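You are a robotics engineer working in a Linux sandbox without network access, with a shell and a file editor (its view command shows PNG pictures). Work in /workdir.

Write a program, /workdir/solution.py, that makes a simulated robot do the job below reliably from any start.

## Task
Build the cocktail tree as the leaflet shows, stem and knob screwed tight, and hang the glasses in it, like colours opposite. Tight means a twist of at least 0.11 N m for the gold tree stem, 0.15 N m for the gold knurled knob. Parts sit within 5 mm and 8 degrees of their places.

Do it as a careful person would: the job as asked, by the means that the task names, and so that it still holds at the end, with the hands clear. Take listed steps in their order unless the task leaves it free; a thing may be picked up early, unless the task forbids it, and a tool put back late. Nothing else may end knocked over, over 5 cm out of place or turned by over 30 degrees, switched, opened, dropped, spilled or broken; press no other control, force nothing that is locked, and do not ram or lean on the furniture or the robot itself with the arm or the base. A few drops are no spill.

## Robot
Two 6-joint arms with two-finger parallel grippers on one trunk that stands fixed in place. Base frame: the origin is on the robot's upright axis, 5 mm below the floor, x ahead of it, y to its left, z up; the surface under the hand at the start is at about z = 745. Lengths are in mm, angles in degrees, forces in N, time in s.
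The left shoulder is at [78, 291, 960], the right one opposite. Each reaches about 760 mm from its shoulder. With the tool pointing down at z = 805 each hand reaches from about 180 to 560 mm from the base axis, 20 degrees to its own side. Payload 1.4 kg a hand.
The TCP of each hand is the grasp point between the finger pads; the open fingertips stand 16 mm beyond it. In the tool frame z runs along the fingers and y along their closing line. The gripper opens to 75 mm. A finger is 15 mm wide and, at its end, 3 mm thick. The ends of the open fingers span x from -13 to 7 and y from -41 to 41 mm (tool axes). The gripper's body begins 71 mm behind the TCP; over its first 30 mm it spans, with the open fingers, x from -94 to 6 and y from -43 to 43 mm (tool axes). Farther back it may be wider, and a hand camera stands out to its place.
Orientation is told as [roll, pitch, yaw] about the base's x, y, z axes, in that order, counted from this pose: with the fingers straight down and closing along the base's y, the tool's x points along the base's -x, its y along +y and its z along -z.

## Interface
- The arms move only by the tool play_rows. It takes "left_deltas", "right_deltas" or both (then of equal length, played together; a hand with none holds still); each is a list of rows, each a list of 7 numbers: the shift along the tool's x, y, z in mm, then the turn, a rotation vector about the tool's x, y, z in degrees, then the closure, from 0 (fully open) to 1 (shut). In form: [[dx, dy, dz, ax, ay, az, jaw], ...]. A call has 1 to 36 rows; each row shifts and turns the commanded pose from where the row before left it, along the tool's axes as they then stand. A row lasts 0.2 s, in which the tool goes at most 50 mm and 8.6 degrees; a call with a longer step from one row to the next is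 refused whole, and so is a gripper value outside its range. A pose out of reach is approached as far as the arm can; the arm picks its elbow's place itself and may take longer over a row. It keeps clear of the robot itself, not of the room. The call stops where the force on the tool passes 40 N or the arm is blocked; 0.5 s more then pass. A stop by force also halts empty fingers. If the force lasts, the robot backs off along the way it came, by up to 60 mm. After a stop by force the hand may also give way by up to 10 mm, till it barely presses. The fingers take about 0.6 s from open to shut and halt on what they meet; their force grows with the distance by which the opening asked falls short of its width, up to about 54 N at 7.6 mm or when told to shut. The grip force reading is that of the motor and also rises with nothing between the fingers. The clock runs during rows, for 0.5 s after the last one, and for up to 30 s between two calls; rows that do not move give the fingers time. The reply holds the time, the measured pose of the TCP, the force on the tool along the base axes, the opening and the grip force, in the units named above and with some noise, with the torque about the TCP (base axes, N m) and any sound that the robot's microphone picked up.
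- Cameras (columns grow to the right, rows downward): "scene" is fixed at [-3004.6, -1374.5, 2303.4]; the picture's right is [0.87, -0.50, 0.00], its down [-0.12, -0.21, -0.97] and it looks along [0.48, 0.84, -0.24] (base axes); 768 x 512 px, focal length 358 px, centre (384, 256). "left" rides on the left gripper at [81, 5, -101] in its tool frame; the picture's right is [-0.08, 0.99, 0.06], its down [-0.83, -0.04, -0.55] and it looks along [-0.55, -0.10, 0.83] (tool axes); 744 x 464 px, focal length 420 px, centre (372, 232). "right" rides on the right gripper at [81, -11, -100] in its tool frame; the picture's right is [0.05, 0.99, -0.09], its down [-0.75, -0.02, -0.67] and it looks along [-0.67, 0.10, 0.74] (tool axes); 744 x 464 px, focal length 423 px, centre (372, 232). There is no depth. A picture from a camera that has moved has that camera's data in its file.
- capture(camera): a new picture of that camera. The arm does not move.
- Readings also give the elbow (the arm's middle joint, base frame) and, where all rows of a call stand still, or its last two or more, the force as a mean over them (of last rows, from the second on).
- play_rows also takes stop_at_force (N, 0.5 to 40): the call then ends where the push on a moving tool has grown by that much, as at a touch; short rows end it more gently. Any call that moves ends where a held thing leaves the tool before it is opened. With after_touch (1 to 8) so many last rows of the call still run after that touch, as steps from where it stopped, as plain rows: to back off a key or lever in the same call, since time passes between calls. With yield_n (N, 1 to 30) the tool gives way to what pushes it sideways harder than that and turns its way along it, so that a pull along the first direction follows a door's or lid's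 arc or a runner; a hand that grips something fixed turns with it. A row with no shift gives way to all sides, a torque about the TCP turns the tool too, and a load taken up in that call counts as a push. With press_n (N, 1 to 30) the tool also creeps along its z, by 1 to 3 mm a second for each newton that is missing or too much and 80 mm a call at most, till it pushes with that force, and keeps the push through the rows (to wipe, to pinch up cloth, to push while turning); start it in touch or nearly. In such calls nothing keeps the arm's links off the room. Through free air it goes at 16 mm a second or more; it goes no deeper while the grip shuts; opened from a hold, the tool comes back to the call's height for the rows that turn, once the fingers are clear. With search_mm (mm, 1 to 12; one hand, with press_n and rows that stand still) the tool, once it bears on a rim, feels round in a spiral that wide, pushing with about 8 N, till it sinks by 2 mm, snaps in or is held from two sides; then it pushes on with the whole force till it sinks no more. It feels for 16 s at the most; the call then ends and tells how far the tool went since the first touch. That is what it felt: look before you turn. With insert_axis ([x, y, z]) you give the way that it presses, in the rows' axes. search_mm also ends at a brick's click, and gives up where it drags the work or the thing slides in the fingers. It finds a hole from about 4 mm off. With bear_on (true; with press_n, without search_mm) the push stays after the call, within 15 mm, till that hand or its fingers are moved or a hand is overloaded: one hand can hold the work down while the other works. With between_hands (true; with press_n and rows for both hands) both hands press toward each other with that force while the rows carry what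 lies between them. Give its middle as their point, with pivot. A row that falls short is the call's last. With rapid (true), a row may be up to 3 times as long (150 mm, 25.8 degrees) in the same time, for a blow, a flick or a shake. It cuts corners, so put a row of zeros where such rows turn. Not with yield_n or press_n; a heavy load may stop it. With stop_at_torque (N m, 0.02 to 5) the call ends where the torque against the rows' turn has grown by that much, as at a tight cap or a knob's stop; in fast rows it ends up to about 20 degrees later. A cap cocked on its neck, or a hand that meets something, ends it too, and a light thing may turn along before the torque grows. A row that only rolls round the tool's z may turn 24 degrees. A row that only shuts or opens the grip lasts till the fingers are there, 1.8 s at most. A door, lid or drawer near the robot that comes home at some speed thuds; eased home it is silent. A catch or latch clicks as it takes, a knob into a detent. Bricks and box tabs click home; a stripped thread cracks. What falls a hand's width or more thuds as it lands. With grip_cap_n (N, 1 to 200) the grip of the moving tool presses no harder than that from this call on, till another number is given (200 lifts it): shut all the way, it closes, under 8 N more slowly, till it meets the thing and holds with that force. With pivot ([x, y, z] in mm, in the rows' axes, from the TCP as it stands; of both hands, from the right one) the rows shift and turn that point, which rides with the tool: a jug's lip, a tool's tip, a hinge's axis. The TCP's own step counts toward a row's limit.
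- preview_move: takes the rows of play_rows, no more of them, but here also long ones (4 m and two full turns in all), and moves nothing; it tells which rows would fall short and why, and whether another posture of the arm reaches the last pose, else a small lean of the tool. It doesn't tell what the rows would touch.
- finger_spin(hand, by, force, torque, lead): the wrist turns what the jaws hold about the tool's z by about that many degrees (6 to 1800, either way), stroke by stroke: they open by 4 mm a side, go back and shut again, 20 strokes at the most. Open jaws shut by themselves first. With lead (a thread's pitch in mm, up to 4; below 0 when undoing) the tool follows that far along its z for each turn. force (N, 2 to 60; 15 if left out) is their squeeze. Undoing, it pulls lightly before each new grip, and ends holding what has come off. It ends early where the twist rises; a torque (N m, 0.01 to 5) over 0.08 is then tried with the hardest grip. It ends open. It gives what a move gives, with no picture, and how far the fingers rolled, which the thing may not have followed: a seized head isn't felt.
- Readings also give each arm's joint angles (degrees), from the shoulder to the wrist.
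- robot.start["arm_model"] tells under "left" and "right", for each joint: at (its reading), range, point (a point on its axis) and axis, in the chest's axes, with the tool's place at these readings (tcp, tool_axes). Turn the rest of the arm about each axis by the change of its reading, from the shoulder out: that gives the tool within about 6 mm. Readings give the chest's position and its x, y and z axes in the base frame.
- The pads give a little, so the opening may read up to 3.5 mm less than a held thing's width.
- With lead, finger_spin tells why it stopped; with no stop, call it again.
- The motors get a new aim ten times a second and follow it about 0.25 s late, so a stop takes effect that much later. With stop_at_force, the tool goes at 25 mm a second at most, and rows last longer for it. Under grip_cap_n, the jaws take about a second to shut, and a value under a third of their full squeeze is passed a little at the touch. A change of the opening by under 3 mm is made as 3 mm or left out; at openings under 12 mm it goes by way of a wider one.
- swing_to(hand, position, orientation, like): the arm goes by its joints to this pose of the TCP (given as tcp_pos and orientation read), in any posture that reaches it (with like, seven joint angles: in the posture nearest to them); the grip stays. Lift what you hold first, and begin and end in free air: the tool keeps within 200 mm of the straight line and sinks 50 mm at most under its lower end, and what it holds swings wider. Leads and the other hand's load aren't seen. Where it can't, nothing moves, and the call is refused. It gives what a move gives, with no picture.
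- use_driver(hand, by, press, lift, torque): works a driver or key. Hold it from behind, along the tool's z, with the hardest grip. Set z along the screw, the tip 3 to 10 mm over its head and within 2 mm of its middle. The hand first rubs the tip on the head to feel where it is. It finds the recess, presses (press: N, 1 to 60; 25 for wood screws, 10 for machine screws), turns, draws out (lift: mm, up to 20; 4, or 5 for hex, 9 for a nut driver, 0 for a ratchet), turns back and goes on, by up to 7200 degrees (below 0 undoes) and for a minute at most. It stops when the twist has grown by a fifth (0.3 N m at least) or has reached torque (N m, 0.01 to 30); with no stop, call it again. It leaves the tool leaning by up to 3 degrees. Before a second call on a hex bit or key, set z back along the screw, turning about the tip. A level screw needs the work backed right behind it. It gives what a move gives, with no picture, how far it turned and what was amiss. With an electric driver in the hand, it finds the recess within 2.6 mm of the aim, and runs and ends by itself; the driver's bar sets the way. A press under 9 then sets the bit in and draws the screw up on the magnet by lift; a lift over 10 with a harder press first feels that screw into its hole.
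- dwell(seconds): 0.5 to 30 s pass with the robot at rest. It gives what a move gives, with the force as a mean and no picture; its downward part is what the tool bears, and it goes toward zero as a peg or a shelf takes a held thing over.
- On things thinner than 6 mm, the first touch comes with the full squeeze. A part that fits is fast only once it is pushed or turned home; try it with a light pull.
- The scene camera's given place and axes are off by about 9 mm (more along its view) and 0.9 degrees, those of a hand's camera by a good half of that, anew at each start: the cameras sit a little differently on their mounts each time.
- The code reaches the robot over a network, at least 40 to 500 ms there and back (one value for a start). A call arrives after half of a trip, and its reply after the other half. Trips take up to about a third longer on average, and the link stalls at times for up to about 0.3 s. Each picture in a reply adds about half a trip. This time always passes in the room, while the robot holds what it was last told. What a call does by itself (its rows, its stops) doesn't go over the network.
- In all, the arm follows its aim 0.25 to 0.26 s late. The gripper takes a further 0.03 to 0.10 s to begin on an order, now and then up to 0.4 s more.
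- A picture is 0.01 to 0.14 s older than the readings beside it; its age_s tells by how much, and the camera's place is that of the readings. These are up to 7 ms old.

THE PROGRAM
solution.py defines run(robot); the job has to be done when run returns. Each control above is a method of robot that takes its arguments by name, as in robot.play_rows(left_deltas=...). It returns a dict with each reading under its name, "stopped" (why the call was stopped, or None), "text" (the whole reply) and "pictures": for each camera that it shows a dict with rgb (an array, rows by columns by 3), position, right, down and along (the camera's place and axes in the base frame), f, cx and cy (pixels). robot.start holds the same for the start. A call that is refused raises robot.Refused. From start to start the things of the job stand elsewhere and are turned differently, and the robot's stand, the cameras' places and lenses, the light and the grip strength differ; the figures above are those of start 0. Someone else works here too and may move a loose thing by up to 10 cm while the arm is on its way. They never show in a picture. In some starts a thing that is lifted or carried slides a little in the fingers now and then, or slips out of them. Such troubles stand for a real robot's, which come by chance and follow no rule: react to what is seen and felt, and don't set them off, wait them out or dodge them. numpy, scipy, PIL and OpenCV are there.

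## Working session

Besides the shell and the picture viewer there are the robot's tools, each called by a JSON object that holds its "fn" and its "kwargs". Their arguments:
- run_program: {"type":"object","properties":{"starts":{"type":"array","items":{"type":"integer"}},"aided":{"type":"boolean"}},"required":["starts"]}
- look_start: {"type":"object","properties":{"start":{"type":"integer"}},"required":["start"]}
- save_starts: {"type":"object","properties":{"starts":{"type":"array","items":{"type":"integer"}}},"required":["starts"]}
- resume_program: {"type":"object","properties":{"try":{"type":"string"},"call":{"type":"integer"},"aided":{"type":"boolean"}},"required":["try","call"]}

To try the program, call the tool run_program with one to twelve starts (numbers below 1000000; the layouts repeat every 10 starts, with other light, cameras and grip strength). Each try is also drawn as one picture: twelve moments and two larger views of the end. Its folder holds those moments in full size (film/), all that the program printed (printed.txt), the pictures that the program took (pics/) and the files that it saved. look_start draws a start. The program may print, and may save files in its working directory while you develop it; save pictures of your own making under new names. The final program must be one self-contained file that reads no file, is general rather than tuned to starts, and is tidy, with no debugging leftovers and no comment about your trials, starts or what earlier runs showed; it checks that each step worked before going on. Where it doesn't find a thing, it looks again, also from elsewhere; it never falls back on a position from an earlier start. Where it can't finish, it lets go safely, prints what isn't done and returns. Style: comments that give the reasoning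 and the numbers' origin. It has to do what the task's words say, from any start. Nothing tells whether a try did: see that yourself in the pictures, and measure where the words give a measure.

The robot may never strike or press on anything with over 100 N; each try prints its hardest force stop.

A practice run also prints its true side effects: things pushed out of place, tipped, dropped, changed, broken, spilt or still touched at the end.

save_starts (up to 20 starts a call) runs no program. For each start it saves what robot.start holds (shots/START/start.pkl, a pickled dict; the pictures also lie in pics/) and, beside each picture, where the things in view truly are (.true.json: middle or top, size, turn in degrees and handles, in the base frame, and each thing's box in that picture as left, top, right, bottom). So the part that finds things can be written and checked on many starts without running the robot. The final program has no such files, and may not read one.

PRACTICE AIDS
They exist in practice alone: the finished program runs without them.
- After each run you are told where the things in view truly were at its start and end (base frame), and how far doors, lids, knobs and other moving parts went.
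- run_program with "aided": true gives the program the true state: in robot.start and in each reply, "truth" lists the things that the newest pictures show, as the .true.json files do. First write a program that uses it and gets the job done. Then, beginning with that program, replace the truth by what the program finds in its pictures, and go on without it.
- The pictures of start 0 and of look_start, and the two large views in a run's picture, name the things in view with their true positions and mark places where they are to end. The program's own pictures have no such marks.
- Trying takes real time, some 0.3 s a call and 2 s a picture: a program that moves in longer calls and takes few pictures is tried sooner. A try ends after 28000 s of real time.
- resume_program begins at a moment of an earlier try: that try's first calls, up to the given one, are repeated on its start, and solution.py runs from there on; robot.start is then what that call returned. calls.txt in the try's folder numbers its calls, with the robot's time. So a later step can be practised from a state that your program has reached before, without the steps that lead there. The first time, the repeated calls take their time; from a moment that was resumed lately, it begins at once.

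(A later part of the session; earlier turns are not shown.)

```bash
cd /workdir; ls; ls dev; wc -l src/*.py; cat src/a_base.py src/c_parts.py
```

```text
dev
pics
runs
shots
solution.py
src
start0
__pycache__
ba.py
build.py
chi.py
col0.py
crop.py
dbg.py
dc.py
devsol.py
drop.py
drv.py
e1.py
ed.py
errfit.py
fake.py
fk.sh
gt.py
har.py
hues.py
kin0.py
lay.pkl
layouts.py
lg.sh
lm.py
mc.py
meas.py
meas1.py
meas2.py
mklay.py
mont.py
ms.py
nf.py
ov.py
ov2.py
pu.py
replay.py
rp.sh
sfm.py
show.py
smoke.py
sol.py
src_025
src_033
t.py
t1.py
t2.py
tm.py
top.py
wg.py
wp.py
   104 src/a_base.py
   113 src/b_shape.py
    87 src/c_parts.py
   173 src/d_vision.py
   154 src/e_arm.py
   496 src/f_world.py
   245 src/g_motion.py
   374 src/h_plan.py
   271 src/i_handling.py
   501 src/j_build.py
  2518 total
"""Builds the cocktail tree and hangs the glasses in it.

Lengths are in mm and angles in degrees unless a name says otherwise. Poses are 4 x 4 matrices.
"""
import collections
import copy
import functools
import itertools

import cv2
import numpy as np
from scipy import ndimage
from scipy.sparse.csgraph import dijkstra
from scipy.spatial import ConvexHull, cKDTree
from scipy.spatial.transform import Rotation

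# ======================================================================================================
# Geometry
# ======================================================================================================

X, Y, Z = np.eye(3)
DEG = np.pi / 180
norm = np.linalg.norm


def unit(v):
    v = np.asarray(v, float)
    return v / (norm(v, axis=-1, keepdims=True) + 1e-12)


def rot(vector):
    """Rotation matrix of a rotation vector."""
    return cv2.Rodrigues(np.asarray(vector, float) * DEG)[0]


def rotvec(R):
    return Rotation.from_matrix(R[:3, :3]).as_rotvec() / DEG


def angle_between(a, b):
    return np.arccos(np.clip(unit(a) @ unit(b), -1, 1)) / DEG


def swing(a, b):
    """The smallest rotation that takes direction a to direction b."""
    axis = np.cross(a, b)
    if norm(axis) < 1e-9:
        axis = np.cross(a, X if abs(unit(a)[0]) < 0.9 else Y)
    return rot(unit(axis) * angle_between(a, b))


def pose(R=None, p=None):
    T = np.eye(4)
    if R is not None:
        T[:3, :3] = R[:3, :3]
    if p is not None:
        T[:3, 3] = p
    return T


def inv(T):
    return pose(T[:3, :3].T, -T[:3, :3].T @ T[:3, 3])


def apply(T, points):
    return np.asarray(points, float) @ T[:3, :3].T + T[:3, 3]


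def shifted(T, by):
    return pose(T, T[:3, 3] + by)


def nudged(T, step):
    """T shifted by step[:3] and turned about its own origin by step[3:], both in its parent's axes."""
    return pose(rot(step[3:6]) @ T[:3, :3], T[:3, 3] + step[:3])


def step_between(A, B):
    """The step for which nudged(A, step) is B."""
    return np.r_[B[:3, 3] - A[:3, 3], rotvec(B[:3, :3] @ A[:3, :3].T)]


def step_map(R, lever=(0, 0, 0)):
    """6 x 6 matrix that re-expresses a step through R and refers it to a point `lever` away."""
    M = np.zeros((6, 6))
    M[:3, :3] = M[3:, 3:] = R[:3, :3]
    M[:3, 3:] = np.cross(R[:3, :3].T, lever).T * DEG
    return M


def spread(shift, turn):
    """Covariance of a step from standard deviations (numbers or triples)."""
    return np.diag(np.r_[np.broadcast_to(shift, 3), np.broadcast_to(turn, 3)].astype(float) ** 2)


def circle(count, phase=0.0):
    a = (np.arange(count) + phase) * 2 * np.pi / count
    return np.c_[np.cos(a), np.sin(a), np.zeros(count)]


def box(xs, ys, zs):
    return np.array(list(itertools.product(xs, ys, zs)), float)


# ======================================================================================================
# The parts. Their measures come from outlines fitted to close pictures taken from several sides.
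# Each part's origin is the middle of the face that it sits on in the finished tree, with z up.
# ======================================================================================================

BOSS_TOP, FOOT_STUD_TOP = 28.0, 41.0
COLLAR_TOP, STEM_LENGTH = 121.0, 156.0
HUB_HEIGHT, SOCKET_RADIUS = 26.0, 17.5
PEG_LENGTH, RING_MIDDLE = 20.0, np.array([82.5, 0.0, 14.0])
BOSS = [(21.8, 24), (21.8, BOSS_TOP)]  # (radius, z) of the gold disc on the foot
GLASS_SINKS = 27.0  # the glass's shoulder meets the ring this far above its base


class Kind:
    """A sort of thing: its shape, how many there are, and the (rotation, height) in which it rests on a plane."""

    def __init__(self, name, shape, count, rests, period=360):
        self.name, self.shape, self.count, self.rests, self.period = name, shape, count, rests, period
        self.colour = shape.colours[0]
        self.cell = 2.0 if shape.radius < 35 else 2.5 if shape.radius < 85 else 6.0
        low, high = shape.points.min(0), shape.points.max(0)
        grid = box(*[np.arange(a + self.cell / 2, b, self.cell) for a, b in zip(low, high)])
        depth = -shape.distance(grid)
        self.bulk = grid[(depth > 0) & (depth < 1.6 * self.cell)]  # enough points to draw its silhouette
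        both = np.vstack([shape.points, self.bulk[:0 if self.cell > 3 else None]])
        self.skin = both[np.unique(both // 11, axis=0, return_index=True)[1]]  # and to keep it clear of others


def make_kinds():
    upright, lying = (np.eye(3), 0.0), rot(90 * Y)
    foot = Shape(2.5, True).add_turned([(90, 0), (90, 22.5), (88.6, 24)], MARBLE)
    foot.add_turned(BOSS, GOLD)
    foot.add_piece(np.vstack([circle(8) * 4 + Z * z for z in (BOSS_TOP, FOOT_STUD_TOP)]), GOLD)
    stem = Shape(2.0, True).add_turned([(20, 0), (20, 3.6), (11.1, 15.8), (11.1, 109), (18, 117), (18, COLLAR_TOP),
                                        (5, COLLAR_TOP), (5, 144.2), (2.8, 144.2), (2.8, STEM_LENGTH)], GOLD)
    knob = Shape(1.2, True).add_turned([(10.7, 0), (10.7, 3.7), (7.8, 8.1), (7.8, 14), (11.1, 18.1), (11.1, 36.1),
                                        (6.5, 43), (1.7, 45)], GOLD)
    hub = Shape(2.0).add_solid(box((-28, 28), (-28, 28), (0, HUB_HEIGHT)), WALNUT)
    for z, up in ((HUB_HEIGHT, 1), (0, -1)):
        hub.add_hole(circle(16)[::up] * 5.7 + Z * z, Z * up, WALNUT)
        for out in circle(4):
            hub.add_hole(circle(4, 0.5)[::up] * 5.4 * 2 ** 0.5 + out * SOCKET_RADIUS + Z * z, Z * up, WALNUT)
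    branch = Shape(2.0).add_turned([(26.6, 6), (26.6, 14)], GOLD, bore=21.4, at=RING_MIDDLE * X)
    branch.add_solid(box((-5, 58), (-5.5, 5.5), (0, 14)), GOLD)
    branch.add_solid(box((-5, 5), (-4.7, 4.7), (0.5 - PEG_LENGTH, 1)), GOLD)
    rest = Shape(5.0).add_solid(box((-125, 125), (-37, 37), (0, 24)), BEECH)
    # A branch rests on peg and ring (tilted by 14), level in the rest, on either side, on its back, or leaning.
    branch_rests = [(rot(14 * Y), 20.6), (np.eye(3), 23.0), (rot(180 * X), 14.0)]
    for side in (-1, 1):
        branch_rests += [(rot(-14.5 * Y) @ rot(90 * side * X), 6.6), (rot(-10 * Y) @ rot(40 * side * X), 17.0)]
    kinds = [Kind("foot", foot, 1, [upright]), Kind("branch rest", rest, 1, [upright], 180),
             Kind("hub", hub, 1, [upright, (lying, 28.0)], 90),
             Kind("stem", stem, 1, [upright, (rot(91 * Y), 20.0)]), Kind("branch", branch, 4, branch_rests),
             Kind("knob", knob, 1, [upright, (lying, 11.1)])]
    for name, colour in (("pink glass", PINK), ("purple glass", PURPLE)):
        glass = Shape(2.5, True).add_turned([(16.3, 0), (20.3, 25.5), (28, 30), (28, 74)], colour)
        glass.add_hole(circle(48) * 25.8 + Z * 74, Z, colour)
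        kinds.append(Kind(name, glass, 2, [upright, (lying, 28.0)]))
    return kinds


KINDS = FOOT, REST, HUB, STEM, BRANCH, KNOB, PINK_GLASS, PURPLE_GLASS = make_kinds()
PARTS, GLASSES = KINDS[2:], KINDS[-2:]

# A finger is a blade: (z, x of its back edge, thickness of its front edge) in the tool frame, from pictures.
FINGER = [(16, -6, 2.2), (0, -19.9, 5.1), (-12.3, -28.5, 7.2), (-28, -43, 13.7), (-40, -61, 18.7), (-56, -100, 24)]
FINGER_FRONT = 6.2


@functools.lru_cache(maxsize=64)
def hand_shape(opening):
    hand = Shape(1.5)
    for side in (-1, 1):
        cuts = [np.array([[FINGER_FRONT, 0, z], [FINGER_FRONT, thick, z], [back, min(thick, 3), z], [back, 0, z]])
                for z, back, thick in FINGER]
        cuts = [(cut + Y * (opening / 2 + 0.4)) * [1, side, 1] for cut in cuts]
        for a, b in zip(cuts, cuts[1:]):
            hand.add_piece(np.vstack([a, b]), BLACK)
            if b[0, 2] >= -40:
                hand.add_line(a[1], b[1], X, side * unit(np.cross(b[1] - a[1], a[2] - a[1])), BLACK)
            if b[0, 2] >= -28:
                hand.add_line(a[3], b[3], -side * Y, unit(np.cross(Y, b[3] - a[3])), BLACK)
        hand.add_line(cuts[0][0], cuts[0][3], -side * Y, Z, BLACK)
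    half = max(43.0, opening / 2 + 24)
    return hand.add_piece(box((-100, 7), (-half, half), (-88, -55)), BLACK)
```

```bash
cd /workdir; cat src/f_world.py
```

```text
# ======================================================================================================
# The world: one Kalman filter over both arms' errors, the cameras' mounts and the things' poses
# ======================================================================================================

PLATE = Shape().add_piece(box((-80, 152), (-440, 440), (800, 885)), BLACK)  # carries the arms; from pictures
GOLD_GROUND = Shape().add_turned([(radius + 2, z) for radius, z in BOSS], GOLD)  # no gold edge shows against it
MAP_X, MAP_Y = np.arange(0, 1200, 10), np.arange(-1200, 1200, 10)


def about_pads(local, shift, turn):
    """Covariance of a held thing's pose from how far it may slide and swivel at the pads, in the tool's axes."""
    lever = step_map(np.eye(3), local[:3, 3] - 5 * Z)
    return lever @ spread(shift, turn) @ lever.T


class Thing:
    """Something with an estimated pose `local` in its parent: the table, a hand or another thing."""

    def __init__(self, kind, parent, local):
        self.kind, self.parent, self.local = kind, parent, local
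        self.seen_from, self.tried_from, self.seen_in, self.misses, self.fit = [], [], -1, 0, None
        self.seated = False

    @property
    def T(self):
        return self.local if self.parent is None else self.parent.T @ self.local

    @property
    def middle(self):
        return apply(self.T, self.kind.shape.middle)

    @property
    def confirmed(self):
        """Seen at one place from two sides, which a figure on the leaflet would not be."""
        return len(self.seen_from) > 1 and norm(np.ptp(self.seen_from, axis=0)) > 60

    def locate(self, size):
        above, J = (np.eye(4), np.zeros((6, size))) if self.parent is None else self.parent.locate(size)
        T = above @ self.local
        J = step_map(np.eye(3), T[:3, 3] - above[:3, 3]) @ J
        own = step_map(above)
        if self.kind and self.kind.shape.is_round:
            own[3:] -= np.outer(T[:3, 2], T[:3, 2] @ own[3:])
        J[:, self.slots] += own
        return T, J

    def correct(self, step):
        if self.kind and self.kind.shape.is_round:  # nothing can be known of a turn about its own axis
            step = step - np.r_[0, 0, 0, self.local[:3, 2] * (self.local[:3, 2] @ step[3:])]
        self.local = nudged(self.local, step)


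class World:
    def __init__(self, arms):
        self.arms, self.nodes, self.things, self.P, self.pictures = arms, [], [], np.zeros((0, 0)), 0
        self.table = self.enter(Thing(None, None, pose(p=(0, 0, 742))), spread((0, 0, 10), 0))
        for arm in arms:
            self.enter(arm, np.diag(np.r_[ERROR_SPREAD, [0.5] * 3, [0.15] * 3] ** 2))
            arm.camera = self.enter(Thing(None, arm, arm.told_mount), spread(5, 0.35))
        self.white, self.not_white = np.zeros((2, len(MAP_X), len(MAP_Y)))
        self.fence = np.zeros((0, 3))  # lines on the table beyond which the arms keep high
        self.reserved = []  # (centre, radius) of places on the table where nothing is to be left
        self.unlucky = []  # tool poses at which something went wrong

    # ---- the filter

    def enter(self, node, covariance):
        node.slots = len(self.P) + np.arange(len(covariance))
        self.P = np.pad(self.P, (0, len(covariance)))
        self.nodes.append(node)
        self.loosen(node, covariance)
        return node

    def loosen(self, node, covariance):
        self.P[np.ix_(node.slots, node.slots)] += covariance

    def attach(self, thing, parent, local, covariance):
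        """Gives a thing a new parent and pose, and forgets what was known of the old one."""
        thing.parent, thing.local, thing.misses = parent, local, 0
        self.P[thing.slots], self.P[:, thing.slots] = 0, 0
        self.loosen(thing, covariance)

    def shove(self, thing, by, doubt):
        thing.local = shifted(thing.local, by)
        self.loosen(thing, spread((doubt, doubt, 0), 0))

    def forget(self, thing):
        self.P = np.delete(np.delete(self.P, thing.slots, 0), thing.slots, 1)
        self.things.remove(thing)
        self.nodes.remove(thing)
        for node in self.nodes:
            node.slots = node.slots - 6 * (node.slots > thing.slots[0])

    def update(self, H, miss, noise, gate=np.inf):
        """Kalman update for `miss + H @ step = 0`. A miss counts less as it nears the gate, and beyond it not at all."""
        S = H @ self.P @ H.T + noise
        surprise = miss @ np.linalg.solve(S, miss) / gate
        if surprise > 1:
            return False
        S = S + noise * max(0, 3 * surprise - 1)
        gain = np.linalg.solve(S, H @ self.P).T
        self.P -= gain @ S @ gain.T
        self.P = (self.P + self.P.T) / 2
        for node in self.nodes:
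            node.correct(-gain[node.slots] @ miss)
        return True

    def relative(self, viewer, node):
        """A node's pose in another's frame, and its derivative by the state."""
        (C, by_viewer), (T, J) = viewer.locate(len(self.P)), node.locate(len(self.P))
        return inv(C) @ T, step_map(C[:3, :3].T) @ (J - step_map(np.eye(3), T[:3, 3] - C[:3, 3]) @ by_viewer)

    def absorb(self, camera, node, shape, fit, gate=np.inf):
        M, J = self.relative(camera, node)
        step = step_between(fit.M, M)
        if shape.is_round:  # a turn about its own axis does not show
            step[3:] = rotvec(swing(fit.M[:3, 2], M[:3, 2]))
            J[3:] -= np.outer(M[:3, 2], M[:3, 2] @ J[3:])
        strength, axes = np.linalg.eigh(fit.information)
        root, axes = np.sqrt(strength[strength > 1e-4]), axes[:, strength > 1e-4].T
        A = axes * root[:, None]
        # Outlines are only so exact, least of all those of the refracting glasses and of the knob that mirrors the hub.
        vague = shape.colours[0] in (PINK, PURPLE) or shape is KNOB.shape and node.seated
        inexact = (3.0 if vague else 1.0) ** 2 * spread(0.12, 0.2)
        inexact[:3, :3] += np.outer(M[:3, 3], M[:3, 3]) * inexact[0, 0] / 30 ** 2
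        return self.update(A @ J, A @ step - axes @ fit.gradient / root, np.eye(len(A)) + A @ inexact @ A.T, gate)

    def settle(self, thing):
        """Tells the filter that a loose thing lies flat on the table, if it seems to."""
        for R, height in thing.kind.rests[:1 if thing.kind is BRANCH else None]:
            up = thing.local[:3, :3] @ R[2]
            if thing.kind.shape.is_round and abs(R[2, 2]) < 0.5:
                axis = thing.local[:3, 2]
                rows, miss = [np.r_[0, 0, 0, unit(np.cross(axis, Z))]], [(axis[2] - R[2, 2]) / DEG]
            else:
                rows, miss = [*np.eye(6)[3:5]], [*rotvec(swing(Z, up))[:2]]
            H = np.zeros((len(rows) + 1, len(self.P)))
            H[:, thing.slots] = [np.eye(6)[2], *rows]
            if self.update(H, np.r_[thing.local[2, 3] - height, miss], np.diag([0.3] + [0.2] * len(rows)) ** 2, 14):
                return True
        return False

    def pin(self, thing, position, play):
        """Tells the filter that a thing's seat holds it upright at that position, within some play (mm and degrees)."""
        H = np.zeros((5, len(self.P)))
        H[:, thing.slots[:5]] = np.eye(5)
        miss = np.r_[thing.local[:3, 3] - position, rotvec(swing(Z, thing.local[:3, 2]))[:2]]
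        self.update(H, miss, play ** 2 * np.eye(5))
        thing.seated = True

    # ---- what is known

    @property
    def height(self):
        return self.table.local[2, 3]

    def loose(self, *kinds):
        return [t for t in self.things if t.parent is self.table and t.confirmed and (not kinds or t.kind in kinds)]

    def nearest_arm(self, point):
        return min(self.arms, key=lambda arm: norm(point - arm.base))

    def remoteness(self, thing):
        return norm(thing.middle - self.nearest_arm(thing.middle).base)

    def lacking(self):
        """The kinds of which not every piece is accounted for."""
        sure = [t.kind for t in self.things if t.confirmed and (t.parent is not self.table or not t.misses)]
        return [kind for kind in KINDS if sure.count(kind) < kind.count]

    def table_margin(self, points, wary=True):
        """How far inside the white table top the points lie. A white patch beside the table may stretch its hull
        out over the floor, so a wary answer leaves out all dark cells that are joined to the outside."""
        top = cv2.morphologyEx((self.white > self.not_white).astype(np.uint8), cv2.MORPH_OPEN, np.ones((3, 3)))
        count, labels, stats, _ = cv2.connectedComponentsWithStats(top)
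        if count < 2:
            return np.zeros(len(points))
        cells = cv2.findNonZero((labels == 1 + stats[1:, cv2.CC_STAT_AREA].argmax()).astype(np.uint8))
        top = cv2.fillConvexPoly(np.zeros_like(top), cv2.convexHull(cells), 1) > 0
        if wary:
            top = ndimage.binary_fill_holes(top & (self.white >= self.not_white))
        margin = 10 * (ndimage.distance_transform_edt(top) - ndimage.distance_transform_edt(~top)) - 5
        return ndimage.map_coordinates(margin, (points[:, :2] - [MAP_X[0], MAP_Y[0]]).T / 10, order=1, mode="nearest")

    # ---- taking in a picture

    def see(self, arm, data):
        self.pictures += 1
        arm.read = camera_pose(data) @ inv(arm.told_mount)  # the same reading, with more digits
        # What the error model leaves over (about 0.5 mm and 0.15 degrees) is remembered only for nearby postures.
        q = arm.joints(arm.read)
        memory, wobble = np.exp(-0.05 - norm(q - arm.pictured_at) / 50), arm.slots[-6:]
        arm.wobble, arm.pictured_at = arm.wobble * memory, q
        self.P[wobble] *= memory
        self.P[:, wobble] *= memory
        self.P[np.ix_(wobble, wobble)] += (1 - memory ** 2) * spread(0.6, 0.15)
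        view = View(self, arm, Picture(data, arm.whites))
        view.fit_fingers()
        order = sorted(self.things, key=lambda t: (t is not arm.held, not t.confirmed, KINDS.index(t.kind)))
        # A thing that does not fit at first gets a second chance once the others have pinned the camera down.
        for thing in [t for t in order if view.track(t, False) is False]:
            if view.track(thing, True) is False:
                thing.misses += 1
        view.map_table()
        for thing in order:
            if thing.kind is BRANCH and thing.parent is self.table and thing.seen_in == self.pictures:
                view.challenge(thing)
        view.discover()
        for thing in list(self.things):
            if thing.parent is self.table and thing.kind is not FOOT and self.is_phantom(thing):
                self.forget(thing)
        return view

    def is_phantom(self, thing):
        """Whether a thing has been missed too often, or would have to lie inside the foot or the rest."""
        points = apply(thing.T, thing.kind.skin)
        return thing.misses > (2 if thing.confirmed else 0) or any(
            (other.kind.shape.distance(apply(inv(other.T), points)) < -1).mean() > 0.35
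            for other in self.loose(FOOT, REST) if other is not thing and other.seen_in == self.pictures)


class View:
    """The work on one picture."""

    def __init__(self, world, arm, picture):
        self.world, self.arm, self.picture, self.camera = world, arm, picture, arm.camera
        self.hand = hand_shape(round(arm.opening, 1))
        self.robot = [(PLATE, np.eye(4))] + [b for a in world.arms if a is not arm for b in a.bodies()]

    def bodies(self, things):
        back = inv(self.camera.T)
        return [(self.hand, inv(self.camera.local))] + [(shape, back @ T) for shape, T in self.robot + [
            (t.kind.shape, t.T) for t in things]]

    def others(self, thing=None):
        return self.bodies([t for t in self.world.things if t is not thing and (t.misses == 0 or t.parent is not self.world.table)])

    def fit_fingers(self):
        """The fingers in the picture tell where the camera really sits on the hand."""
        if self.arm.held is None and len(self.camera.seen_from) < 8:
            M, J = self.world.relative(self.camera, self.arm)
            reaches = (5, 3, 2) if self.camera.seen_from else (45, 25, 12, 6, 3, 2)
            fit = Fit(self.picture, self.hand, M, J @ self.world.P @ J.T + spread(0.5, 0.1), reaches=reaches)
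            if fit.support > 0.6 and self.world.absorb(self.camera, self.arm, self.hand, fit, 40):
                self.camera.seen_from.append(self.camera.T[:3, 3])

    def convincing(self, kind, fit, least):
        """Whether enough of a fitted outline is there, and filled with the right material."""
        if fit.support < least or fit.count < 14:
            return False
        outline = fit.outline
        pixels = (outline.pixels - 2.5 * outline.normal)[outline.outer & (outline.colour == kind.colour)]
        return len(pixels) < 10 or all(sample(maps[kind.colour], pixels[None]).mean() > share
                                       for maps, share in ((self.picture.maps, 0.15), (self.picture.may_be, 0.33)))

    def track(self, thing, may_have_moved):
        """Looks for a known thing where it should be. True: found. False: missing. None: out of sight."""
        world, picture, kind = self.world, self.picture, thing.kind
        M, J = world.relative(self.camera, thing)
        middle, radius = apply(M, kind.shape.middle), kind.shape.radius
        if middle[2] < 30 or norm(middle) > 900 or not picture.inside(picture.project(middle), -picture.f * radius / middle[2]):
            return None
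        thing.tried_from.append(self.camera.T[:3, 3])
        others = self.others(thing)
        if thing.parent is not world.table and kind is STEM:
            others += [(GOLD_GROUND, inv(self.camera.T) @ foot.T) for foot in world.loose(FOOT)]
        outline = Outline(picture, kind.shape, M, others)
        showing = outline.outer.sum() / outline.whole
        if outline.outer.sum() < 20 or showing < 0.15:
            return None
        known = J @ world.P @ J.T
        at_middle = step_map(np.eye(3), middle - M[:3, 3])
        sideways = np.cross(unit(middle), np.eye(3)) @ at_middle[:3]
        blur = np.sqrt(np.trace(sideways @ known @ sideways.T)) * picture.f / middle[2]  # in pixels
        from_middle = np.linalg.inv(at_middle)
        slack = from_middle @ spread(1, 1.5) @ from_middle.T
        moves = self.moves(thing) if may_have_moved else []
        slack += sum(J[:, thing.slots] @ move @ J[:, thing.slots].T for move, _ in moves)
        begins = [M]
        if blur > 5 or may_have_moved:
            begins.append(self.slide(kind, M, others, 3 * blur + 25 * may_have_moved * picture.f / middle[2]))
        reaches = (20, 12, 8, 5, 3, 2) if may_have_moved else (10, 6, 4, 3, 2)
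        fit = max((Fit(picture, kind.shape, M, 4 * known + slack, others, reaches, b) for b in begins),
                  key=lambda f: f.count * f.support)
        found = self.convincing(kind, fit, 0.55 if may_have_moved or blur > 5 else 0.42)
        found &= fit.share > (0.25 if blur > 5 else 0.08)
        if found and not world.absorb(self.camera, thing, kind.shape, fit, 30):
            if not may_have_moved:
                return False
            found = thing.confirmed and any(fit.share > share and self.follow(thing, fit, move) for move, share in moves)
        if not found:
            return False if showing > 0.45 and norm(middle) < 650 or thing.parent is not world.table else None
        self.sighted(thing, fit)
        return True

    def moves(self, thing):
        """The ways in which a thing can have moved: (covariance, share of its outline that has to bear it out)."""
        if thing.parent in self.world.arms:  # the holder's camera is much the nearer witness
            trusted = thing.parent is self.arm or thing.seen_in < self.world.pictures - 1
            return [(about_pads(thing.local, (8, 0, 8), (0, 15, 0)), 0.2)] * trusted
        if thing.parent is self.world.table:
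            return [(spread((15, 15, 0), (0, 0, 15)), 0.25)] + [(spread(8, 10), 0.65)] * (thing.kind in PARTS)
        return [(spread(0, (0, 0, 15)) if thing.seated else spread(8, 10), 0.25)]

    def follow(self, thing, fit, move):
        """Takes in the fit if that move explains it."""
        world = self.world
        world.loosen(thing, move)
        if not world.absorb(self.camera, thing, thing.kind.shape, fit, 30):
            world.loosen(thing, -move)
            return False
        if thing.parent is world.table and move[2, 2]:
            world.settle(thing)
        return True

    def sighted(self, thing, fit):
        thing.seen_from.append(self.camera.T[:3, 3])
        thing.seen_in, thing.misses, thing.fit = self.world.pictures, 0, fit

    def evidence(self, colour, hidden):
        """+1 where the material shows, -1 where it does not, 0 where nothing can be said."""
        evidence = 2 * self.picture.maps[colour] - 1
        if colour == GOLD:  # gold can glare white
            evidence[(self.picture.bright > 250) & (evidence < -0.4)] = -0.4
        return evidence * (1 - hidden)

    def match(self, kind, stack, evidence, around, reach):
        """Slides the silhouette of each pose in a stack over the evidence; returns the scores and shifted poses."""
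        picture = self.picture
        middles = stack[:, :3, :3] @ kind.shape.middle + stack[:, :3, 3]
        cell = max(1.0, kind.cell * picture.f / middles[0, 2])
        points = kind.bulk @ stack[:, :3, :3].transpose(0, 2, 1) + stack[:, None, :3, 3]
        cells = np.rint((picture.project(points) - picture.project(middles)[:, None]) / cell).astype(int)
        half, steps = min(int(abs(cells).max()), 90), int(reach / cell) + 1
        corner = around - cell * (half + steps)
        patch = cv2.warpAffine(evidence, np.c_[np.eye(2) * cell, corner], (2 * (half + steps) + 1,) * 2,
                               flags=cv2.INTER_LINEAR | cv2.WARP_INVERSE_MAP)
        up = self.camera.T[2, :3]
        scores, moved = [], []
        for M, middle, at in zip(stack, middles, np.clip(cells, -half, half) + half):
            template = np.zeros((2 * half + 1,) * 2, np.float32)
            template[at[:, 1], at[:, 0]] = 1
            _, score, _, where = cv2.minMaxLoc(cv2.matchTemplate(patch, template, cv2.TM_CCORR))
            ray = picture.rays(around + (np.array(where) - steps) * cell)
            steep = max(unit(ray) @ up, unit(middle) @ up) < -0.3  # then keep the height, else the distance
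            scores.append(score * cell ** 2)
            moved.append(shifted(M, ray * ((middle @ up) / (ray @ up) if steep else middle[2]) - middle))
        return np.array(scores), moved

    def slide(self, kind, M, others, reach):
        near = norm(apply(M, kind.shape.middle)) + 10
        hidden = self.picture.paint([(shape, N) for shape, N in others if shape.colours[0] in (BLACK, kind.colour)
                                     or shape.radius < 80 and norm(apply(N, shape.middle)) < near])
        around = self.picture.project(apply(M, kind.shape.middle))
        return self.match(kind, M[None], self.evidence(kind.colour, hidden), around, min(reach, 120))[1][0]

    def map_table(self):
        """Counts for each cell of the table's plane how often it looked white and how often not."""
        picture, world = self.picture, self.world
        grid = np.stack([*np.meshgrid(MAP_X, MAP_Y, indexing="ij"), np.full(world.white.shape, world.height)], -1)
        points = apply(inv(self.camera.T), grid)
        pixels = picture.project(points)
        shows = picture.inside(pixels, 2) & (points[..., 2] > 50) & (norm(points, axis=-1) < 2.5 * (
            self.camera.T[2, 3] - world.height)) & (sample(picture.paint(self.others(), 6), pixels) == 0)
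        white = (sample(picture.chroma, pixels) < 0.09) & (sample(picture.bright, pixels) > 0.45 * np.percentile(
            picture.bright[::8, ::8], 90))
        world.white += shows & white
        world.not_white += shows & ~white

    def on_plane(self, pixel, height):
        C = self.camera.T
        ray = C[:3, :3] @ self.picture.rays(pixel)
        return C[:3, 3] + ray * (self.world.height + height - C[2, 3]) / min(ray[2], -1e-3)

    def discover(self):
        """Tries to explain each patch of a part's material that no known thing accounts for."""
        picture = self.picture
        for colour in (MARBLE, BEECH, PINK, PURPLE, WALNUT, GOLD):
            kinds, tried = [k for k in KINDS if k.colour == colour], np.zeros(picture.bright.shape, np.uint8)
            if not set(kinds) & set(self.world.lacking()):
                continue
            least = {MARBLE: 5000, BEECH: 4000, GOLD: 300}.get(colour, 1100)  # mm2: about a third of a silhouette
            hidden = None
            for _ in range(10):
                if hidden is None:
                    others = self.others()
                    hidden = self.explained(colour, others)
                free = (picture.maps[colour] > 0.5).astype(np.uint8) & ~hidden & ~tried
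                free = cv2.morphologyEx(cv2.medianBlur(free, 3), cv2.MORPH_CLOSE, np.ones((5, 5), np.uint8))
                _, labels, stats, centres = cv2.connectedComponentsWithStats(free)
                patches = []
                for label in np.flatnonzero(stats[1:, cv2.CC_STAT_AREA] > 80) + 1:
                    at = self.on_plane(centres[label], 15)
                    depth = apply(inv(self.camera.T), at)[2]
                    area = stats[label, cv2.CC_STAT_AREA] * (depth / picture.f) ** 2
                    boss = any(t.kind is FOOT and norm((t.T[:3, 3] - self.on_plane(centres[label], BOSS_TOP))[:2]) < 15
                               for t in self.world.things) and colour == GOLD
                    if least < area < 35 * least and depth < 850 and not boss and self.surrounded(labels == label) \
                            and self.world.table_margin(at[None], wary=False)[0] > 0:
                        patches.append((area, label))
                if not patches:
                    break
                label = max(patches)[1]
                corner, size = stats[label, :2], stats[label, 2:4]
                kind, fit = self.identify(kinds, corner + size / 2, size.max() / 2, stats[label, cv2.CC_STAT_AREA],
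                                          self.evidence(colour, hidden), others)
                if fit and self.add(kind, fit):
                    hidden = None
                else:
                    tried |= labels == label

    def surrounded(self, patch):
        """Whether a patch has table top beside it, unlike the floor or the things on other furniture."""
        picture = self.picture
        patch = patch[::2, ::2].astype(np.uint8)
        around = cv2.dilate(patch, np.ones((15, 15), np.uint8)) > patch
        table = (picture.chroma < 0.1) & (picture.bright > 85) | (picture.maps[MARBLE] > 0.5)
        return table[::2, ::2][around].mean() > 0.15

    def explained(self, colour, bodies):
        """The pixels in which no further thing of that material could show."""
        picture = self.picture
        taken = picture.paint([b for b in bodies if b[0].colours[0] in (BLACK, colour) or b[0].radius < 85], 3)
        if colour == WALNUT:  # beech has the same hue but is brighter
            light = picture.bright > 0.72 * np.percentile(picture.bright[::8, ::8], 90)
            taken |= picture.paint([b for b in bodies if b[0] is REST.shape], 3) & light
        return taken

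    def challenge(self, thing):
        """A branch's ring fits whichever way its bar points, so a poor fit has to stand against other poses."""
        old = thing.fit
        if old.support < 0.88 and old.share > 0.6 * old.support:
            others, around = self.others(thing), self.picture.project(apply(old.M, RING_MIDDLE))
            reach = 45 * self.picture.f / old.M[2, 3]
            _, fit = self.identify([BRANCH], around, reach, 300, self.evidence(GOLD, self.explained(GOLD, others)), others)
            if fit and fit.merit > 1.2 * old.merit and norm(step_between(old.M, fit.M)[3:]) > 12:
                if abs(apply(self.camera.T @ fit.M, BRANCH.skin)[:, 2].min() - self.world.height) < 12:
                    self.put(thing, fit)

    def identify(self, kinds, around, reach, area, evidence, others):
        """Tries every resting pose of the kinds on a patch; returns the kind and fit that explain it best."""
        back = inv(self.camera.T)
        best = (0, None, None)
        for kind in kinds:
            stack = []
            for R, height in kind.rests:
                upright = R[2, 2] > 0.99
                period = 1 if upright and kind.shape.is_round else kind.period if upright else 360
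                for yaw in range(0, period, 12 if kind.shape.radius > 50 else 18):
                    turned = rot(yaw * Z) @ R
                    middle = turned @ kind.shape.middle
                    stack.append(back @ pose(turned, self.on_plane(around, height + middle[2]) - middle))
            reach = max(reach, 0.6 * kind.shape.radius * self.picture.f / stack[0][2, 3])
            scores, moved = self.match(kind, np.array(stack), evidence, around, reach)
            for index in np.argsort(-scores)[:8 if kind is BRANCH else 3]:
                if scores[index] < 0.12 * min(area, 3000):
                    break
                M = moved[index]
                about = step_map(back, M[:3, 3] - apply(M, kind.shape.middle))
                tilt = 12 if kind is BRANCH else 4
                loose = about @ spread(12, (tilt, tilt, 15)) @ about.T
                fit = Fit(self.picture, kind.shape, M, loose, others, (14, 9, 6, 4, 3, 2))
                if self.convincing(kind, fit, 0.55 if kind in GLASSES else 0.66) and fit.share > 0.38:
                    upside_down = (self.camera.T @ fit.M)[2, 2] < -0.5  # rare, and much alike from above
                    merit = fit.merit * kind.shape.spacing * (0.85 if upside_down else 1)
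                    best = max(best, (merit, kind, fit), key=lambda entry: entry[0])
        return best[1:]

    def add(self, kind, fit):
        """Enters a newly found thing; it replaces one of its kind that has gone missing."""
        world = self.world
        local = inv(world.table.T) @ self.camera.T @ fit.M
        for other in world.things:
            alike = other.kind.colour == kind.colour or (other.kind, kind) == (REST, HUB)  # its end grain is dark
            if alike and other.seen_in == world.pictures and other.kind.shape.radius >= kind.shape.radius:
                if (other.kind.shape.distance(apply(inv(other.fit.M) @ fit.M, kind.bulk)) < 1).mean() > 0.3:
                    return False  # it is a piece of that other thing
        same = [t for t in world.things if t.kind is kind]
        gone = [t for t in same if t.seen_in < world.pictures and (kind is FOOT or t.misses and t in world.loose())]
        thing = min(gone, key=lambda t: norm(t.local[:3, 3] - local[:3, 3]), default=None)
        if thing is None or thing.confirmed and norm(thing.local[:3, 3] - local[:3, 3]) > 160:
            if kind is FOOT and same:
                return False
            thing = world.enter(Thing(kind, world.table, local), np.zeros((6, 6)))
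            world.things.append(thing)
        self.put(thing, fit)
        return True

    def put(self, thing, fit):
        world = self.world
        world.attach(thing, world.table, inv(world.table.T) @ self.camera.T @ fit.M, spread(40, 20))
        world.absorb(self.camera, thing, thing.kind.shape, fit)
        world.settle(thing)
        self.sighted(thing, fit)
```

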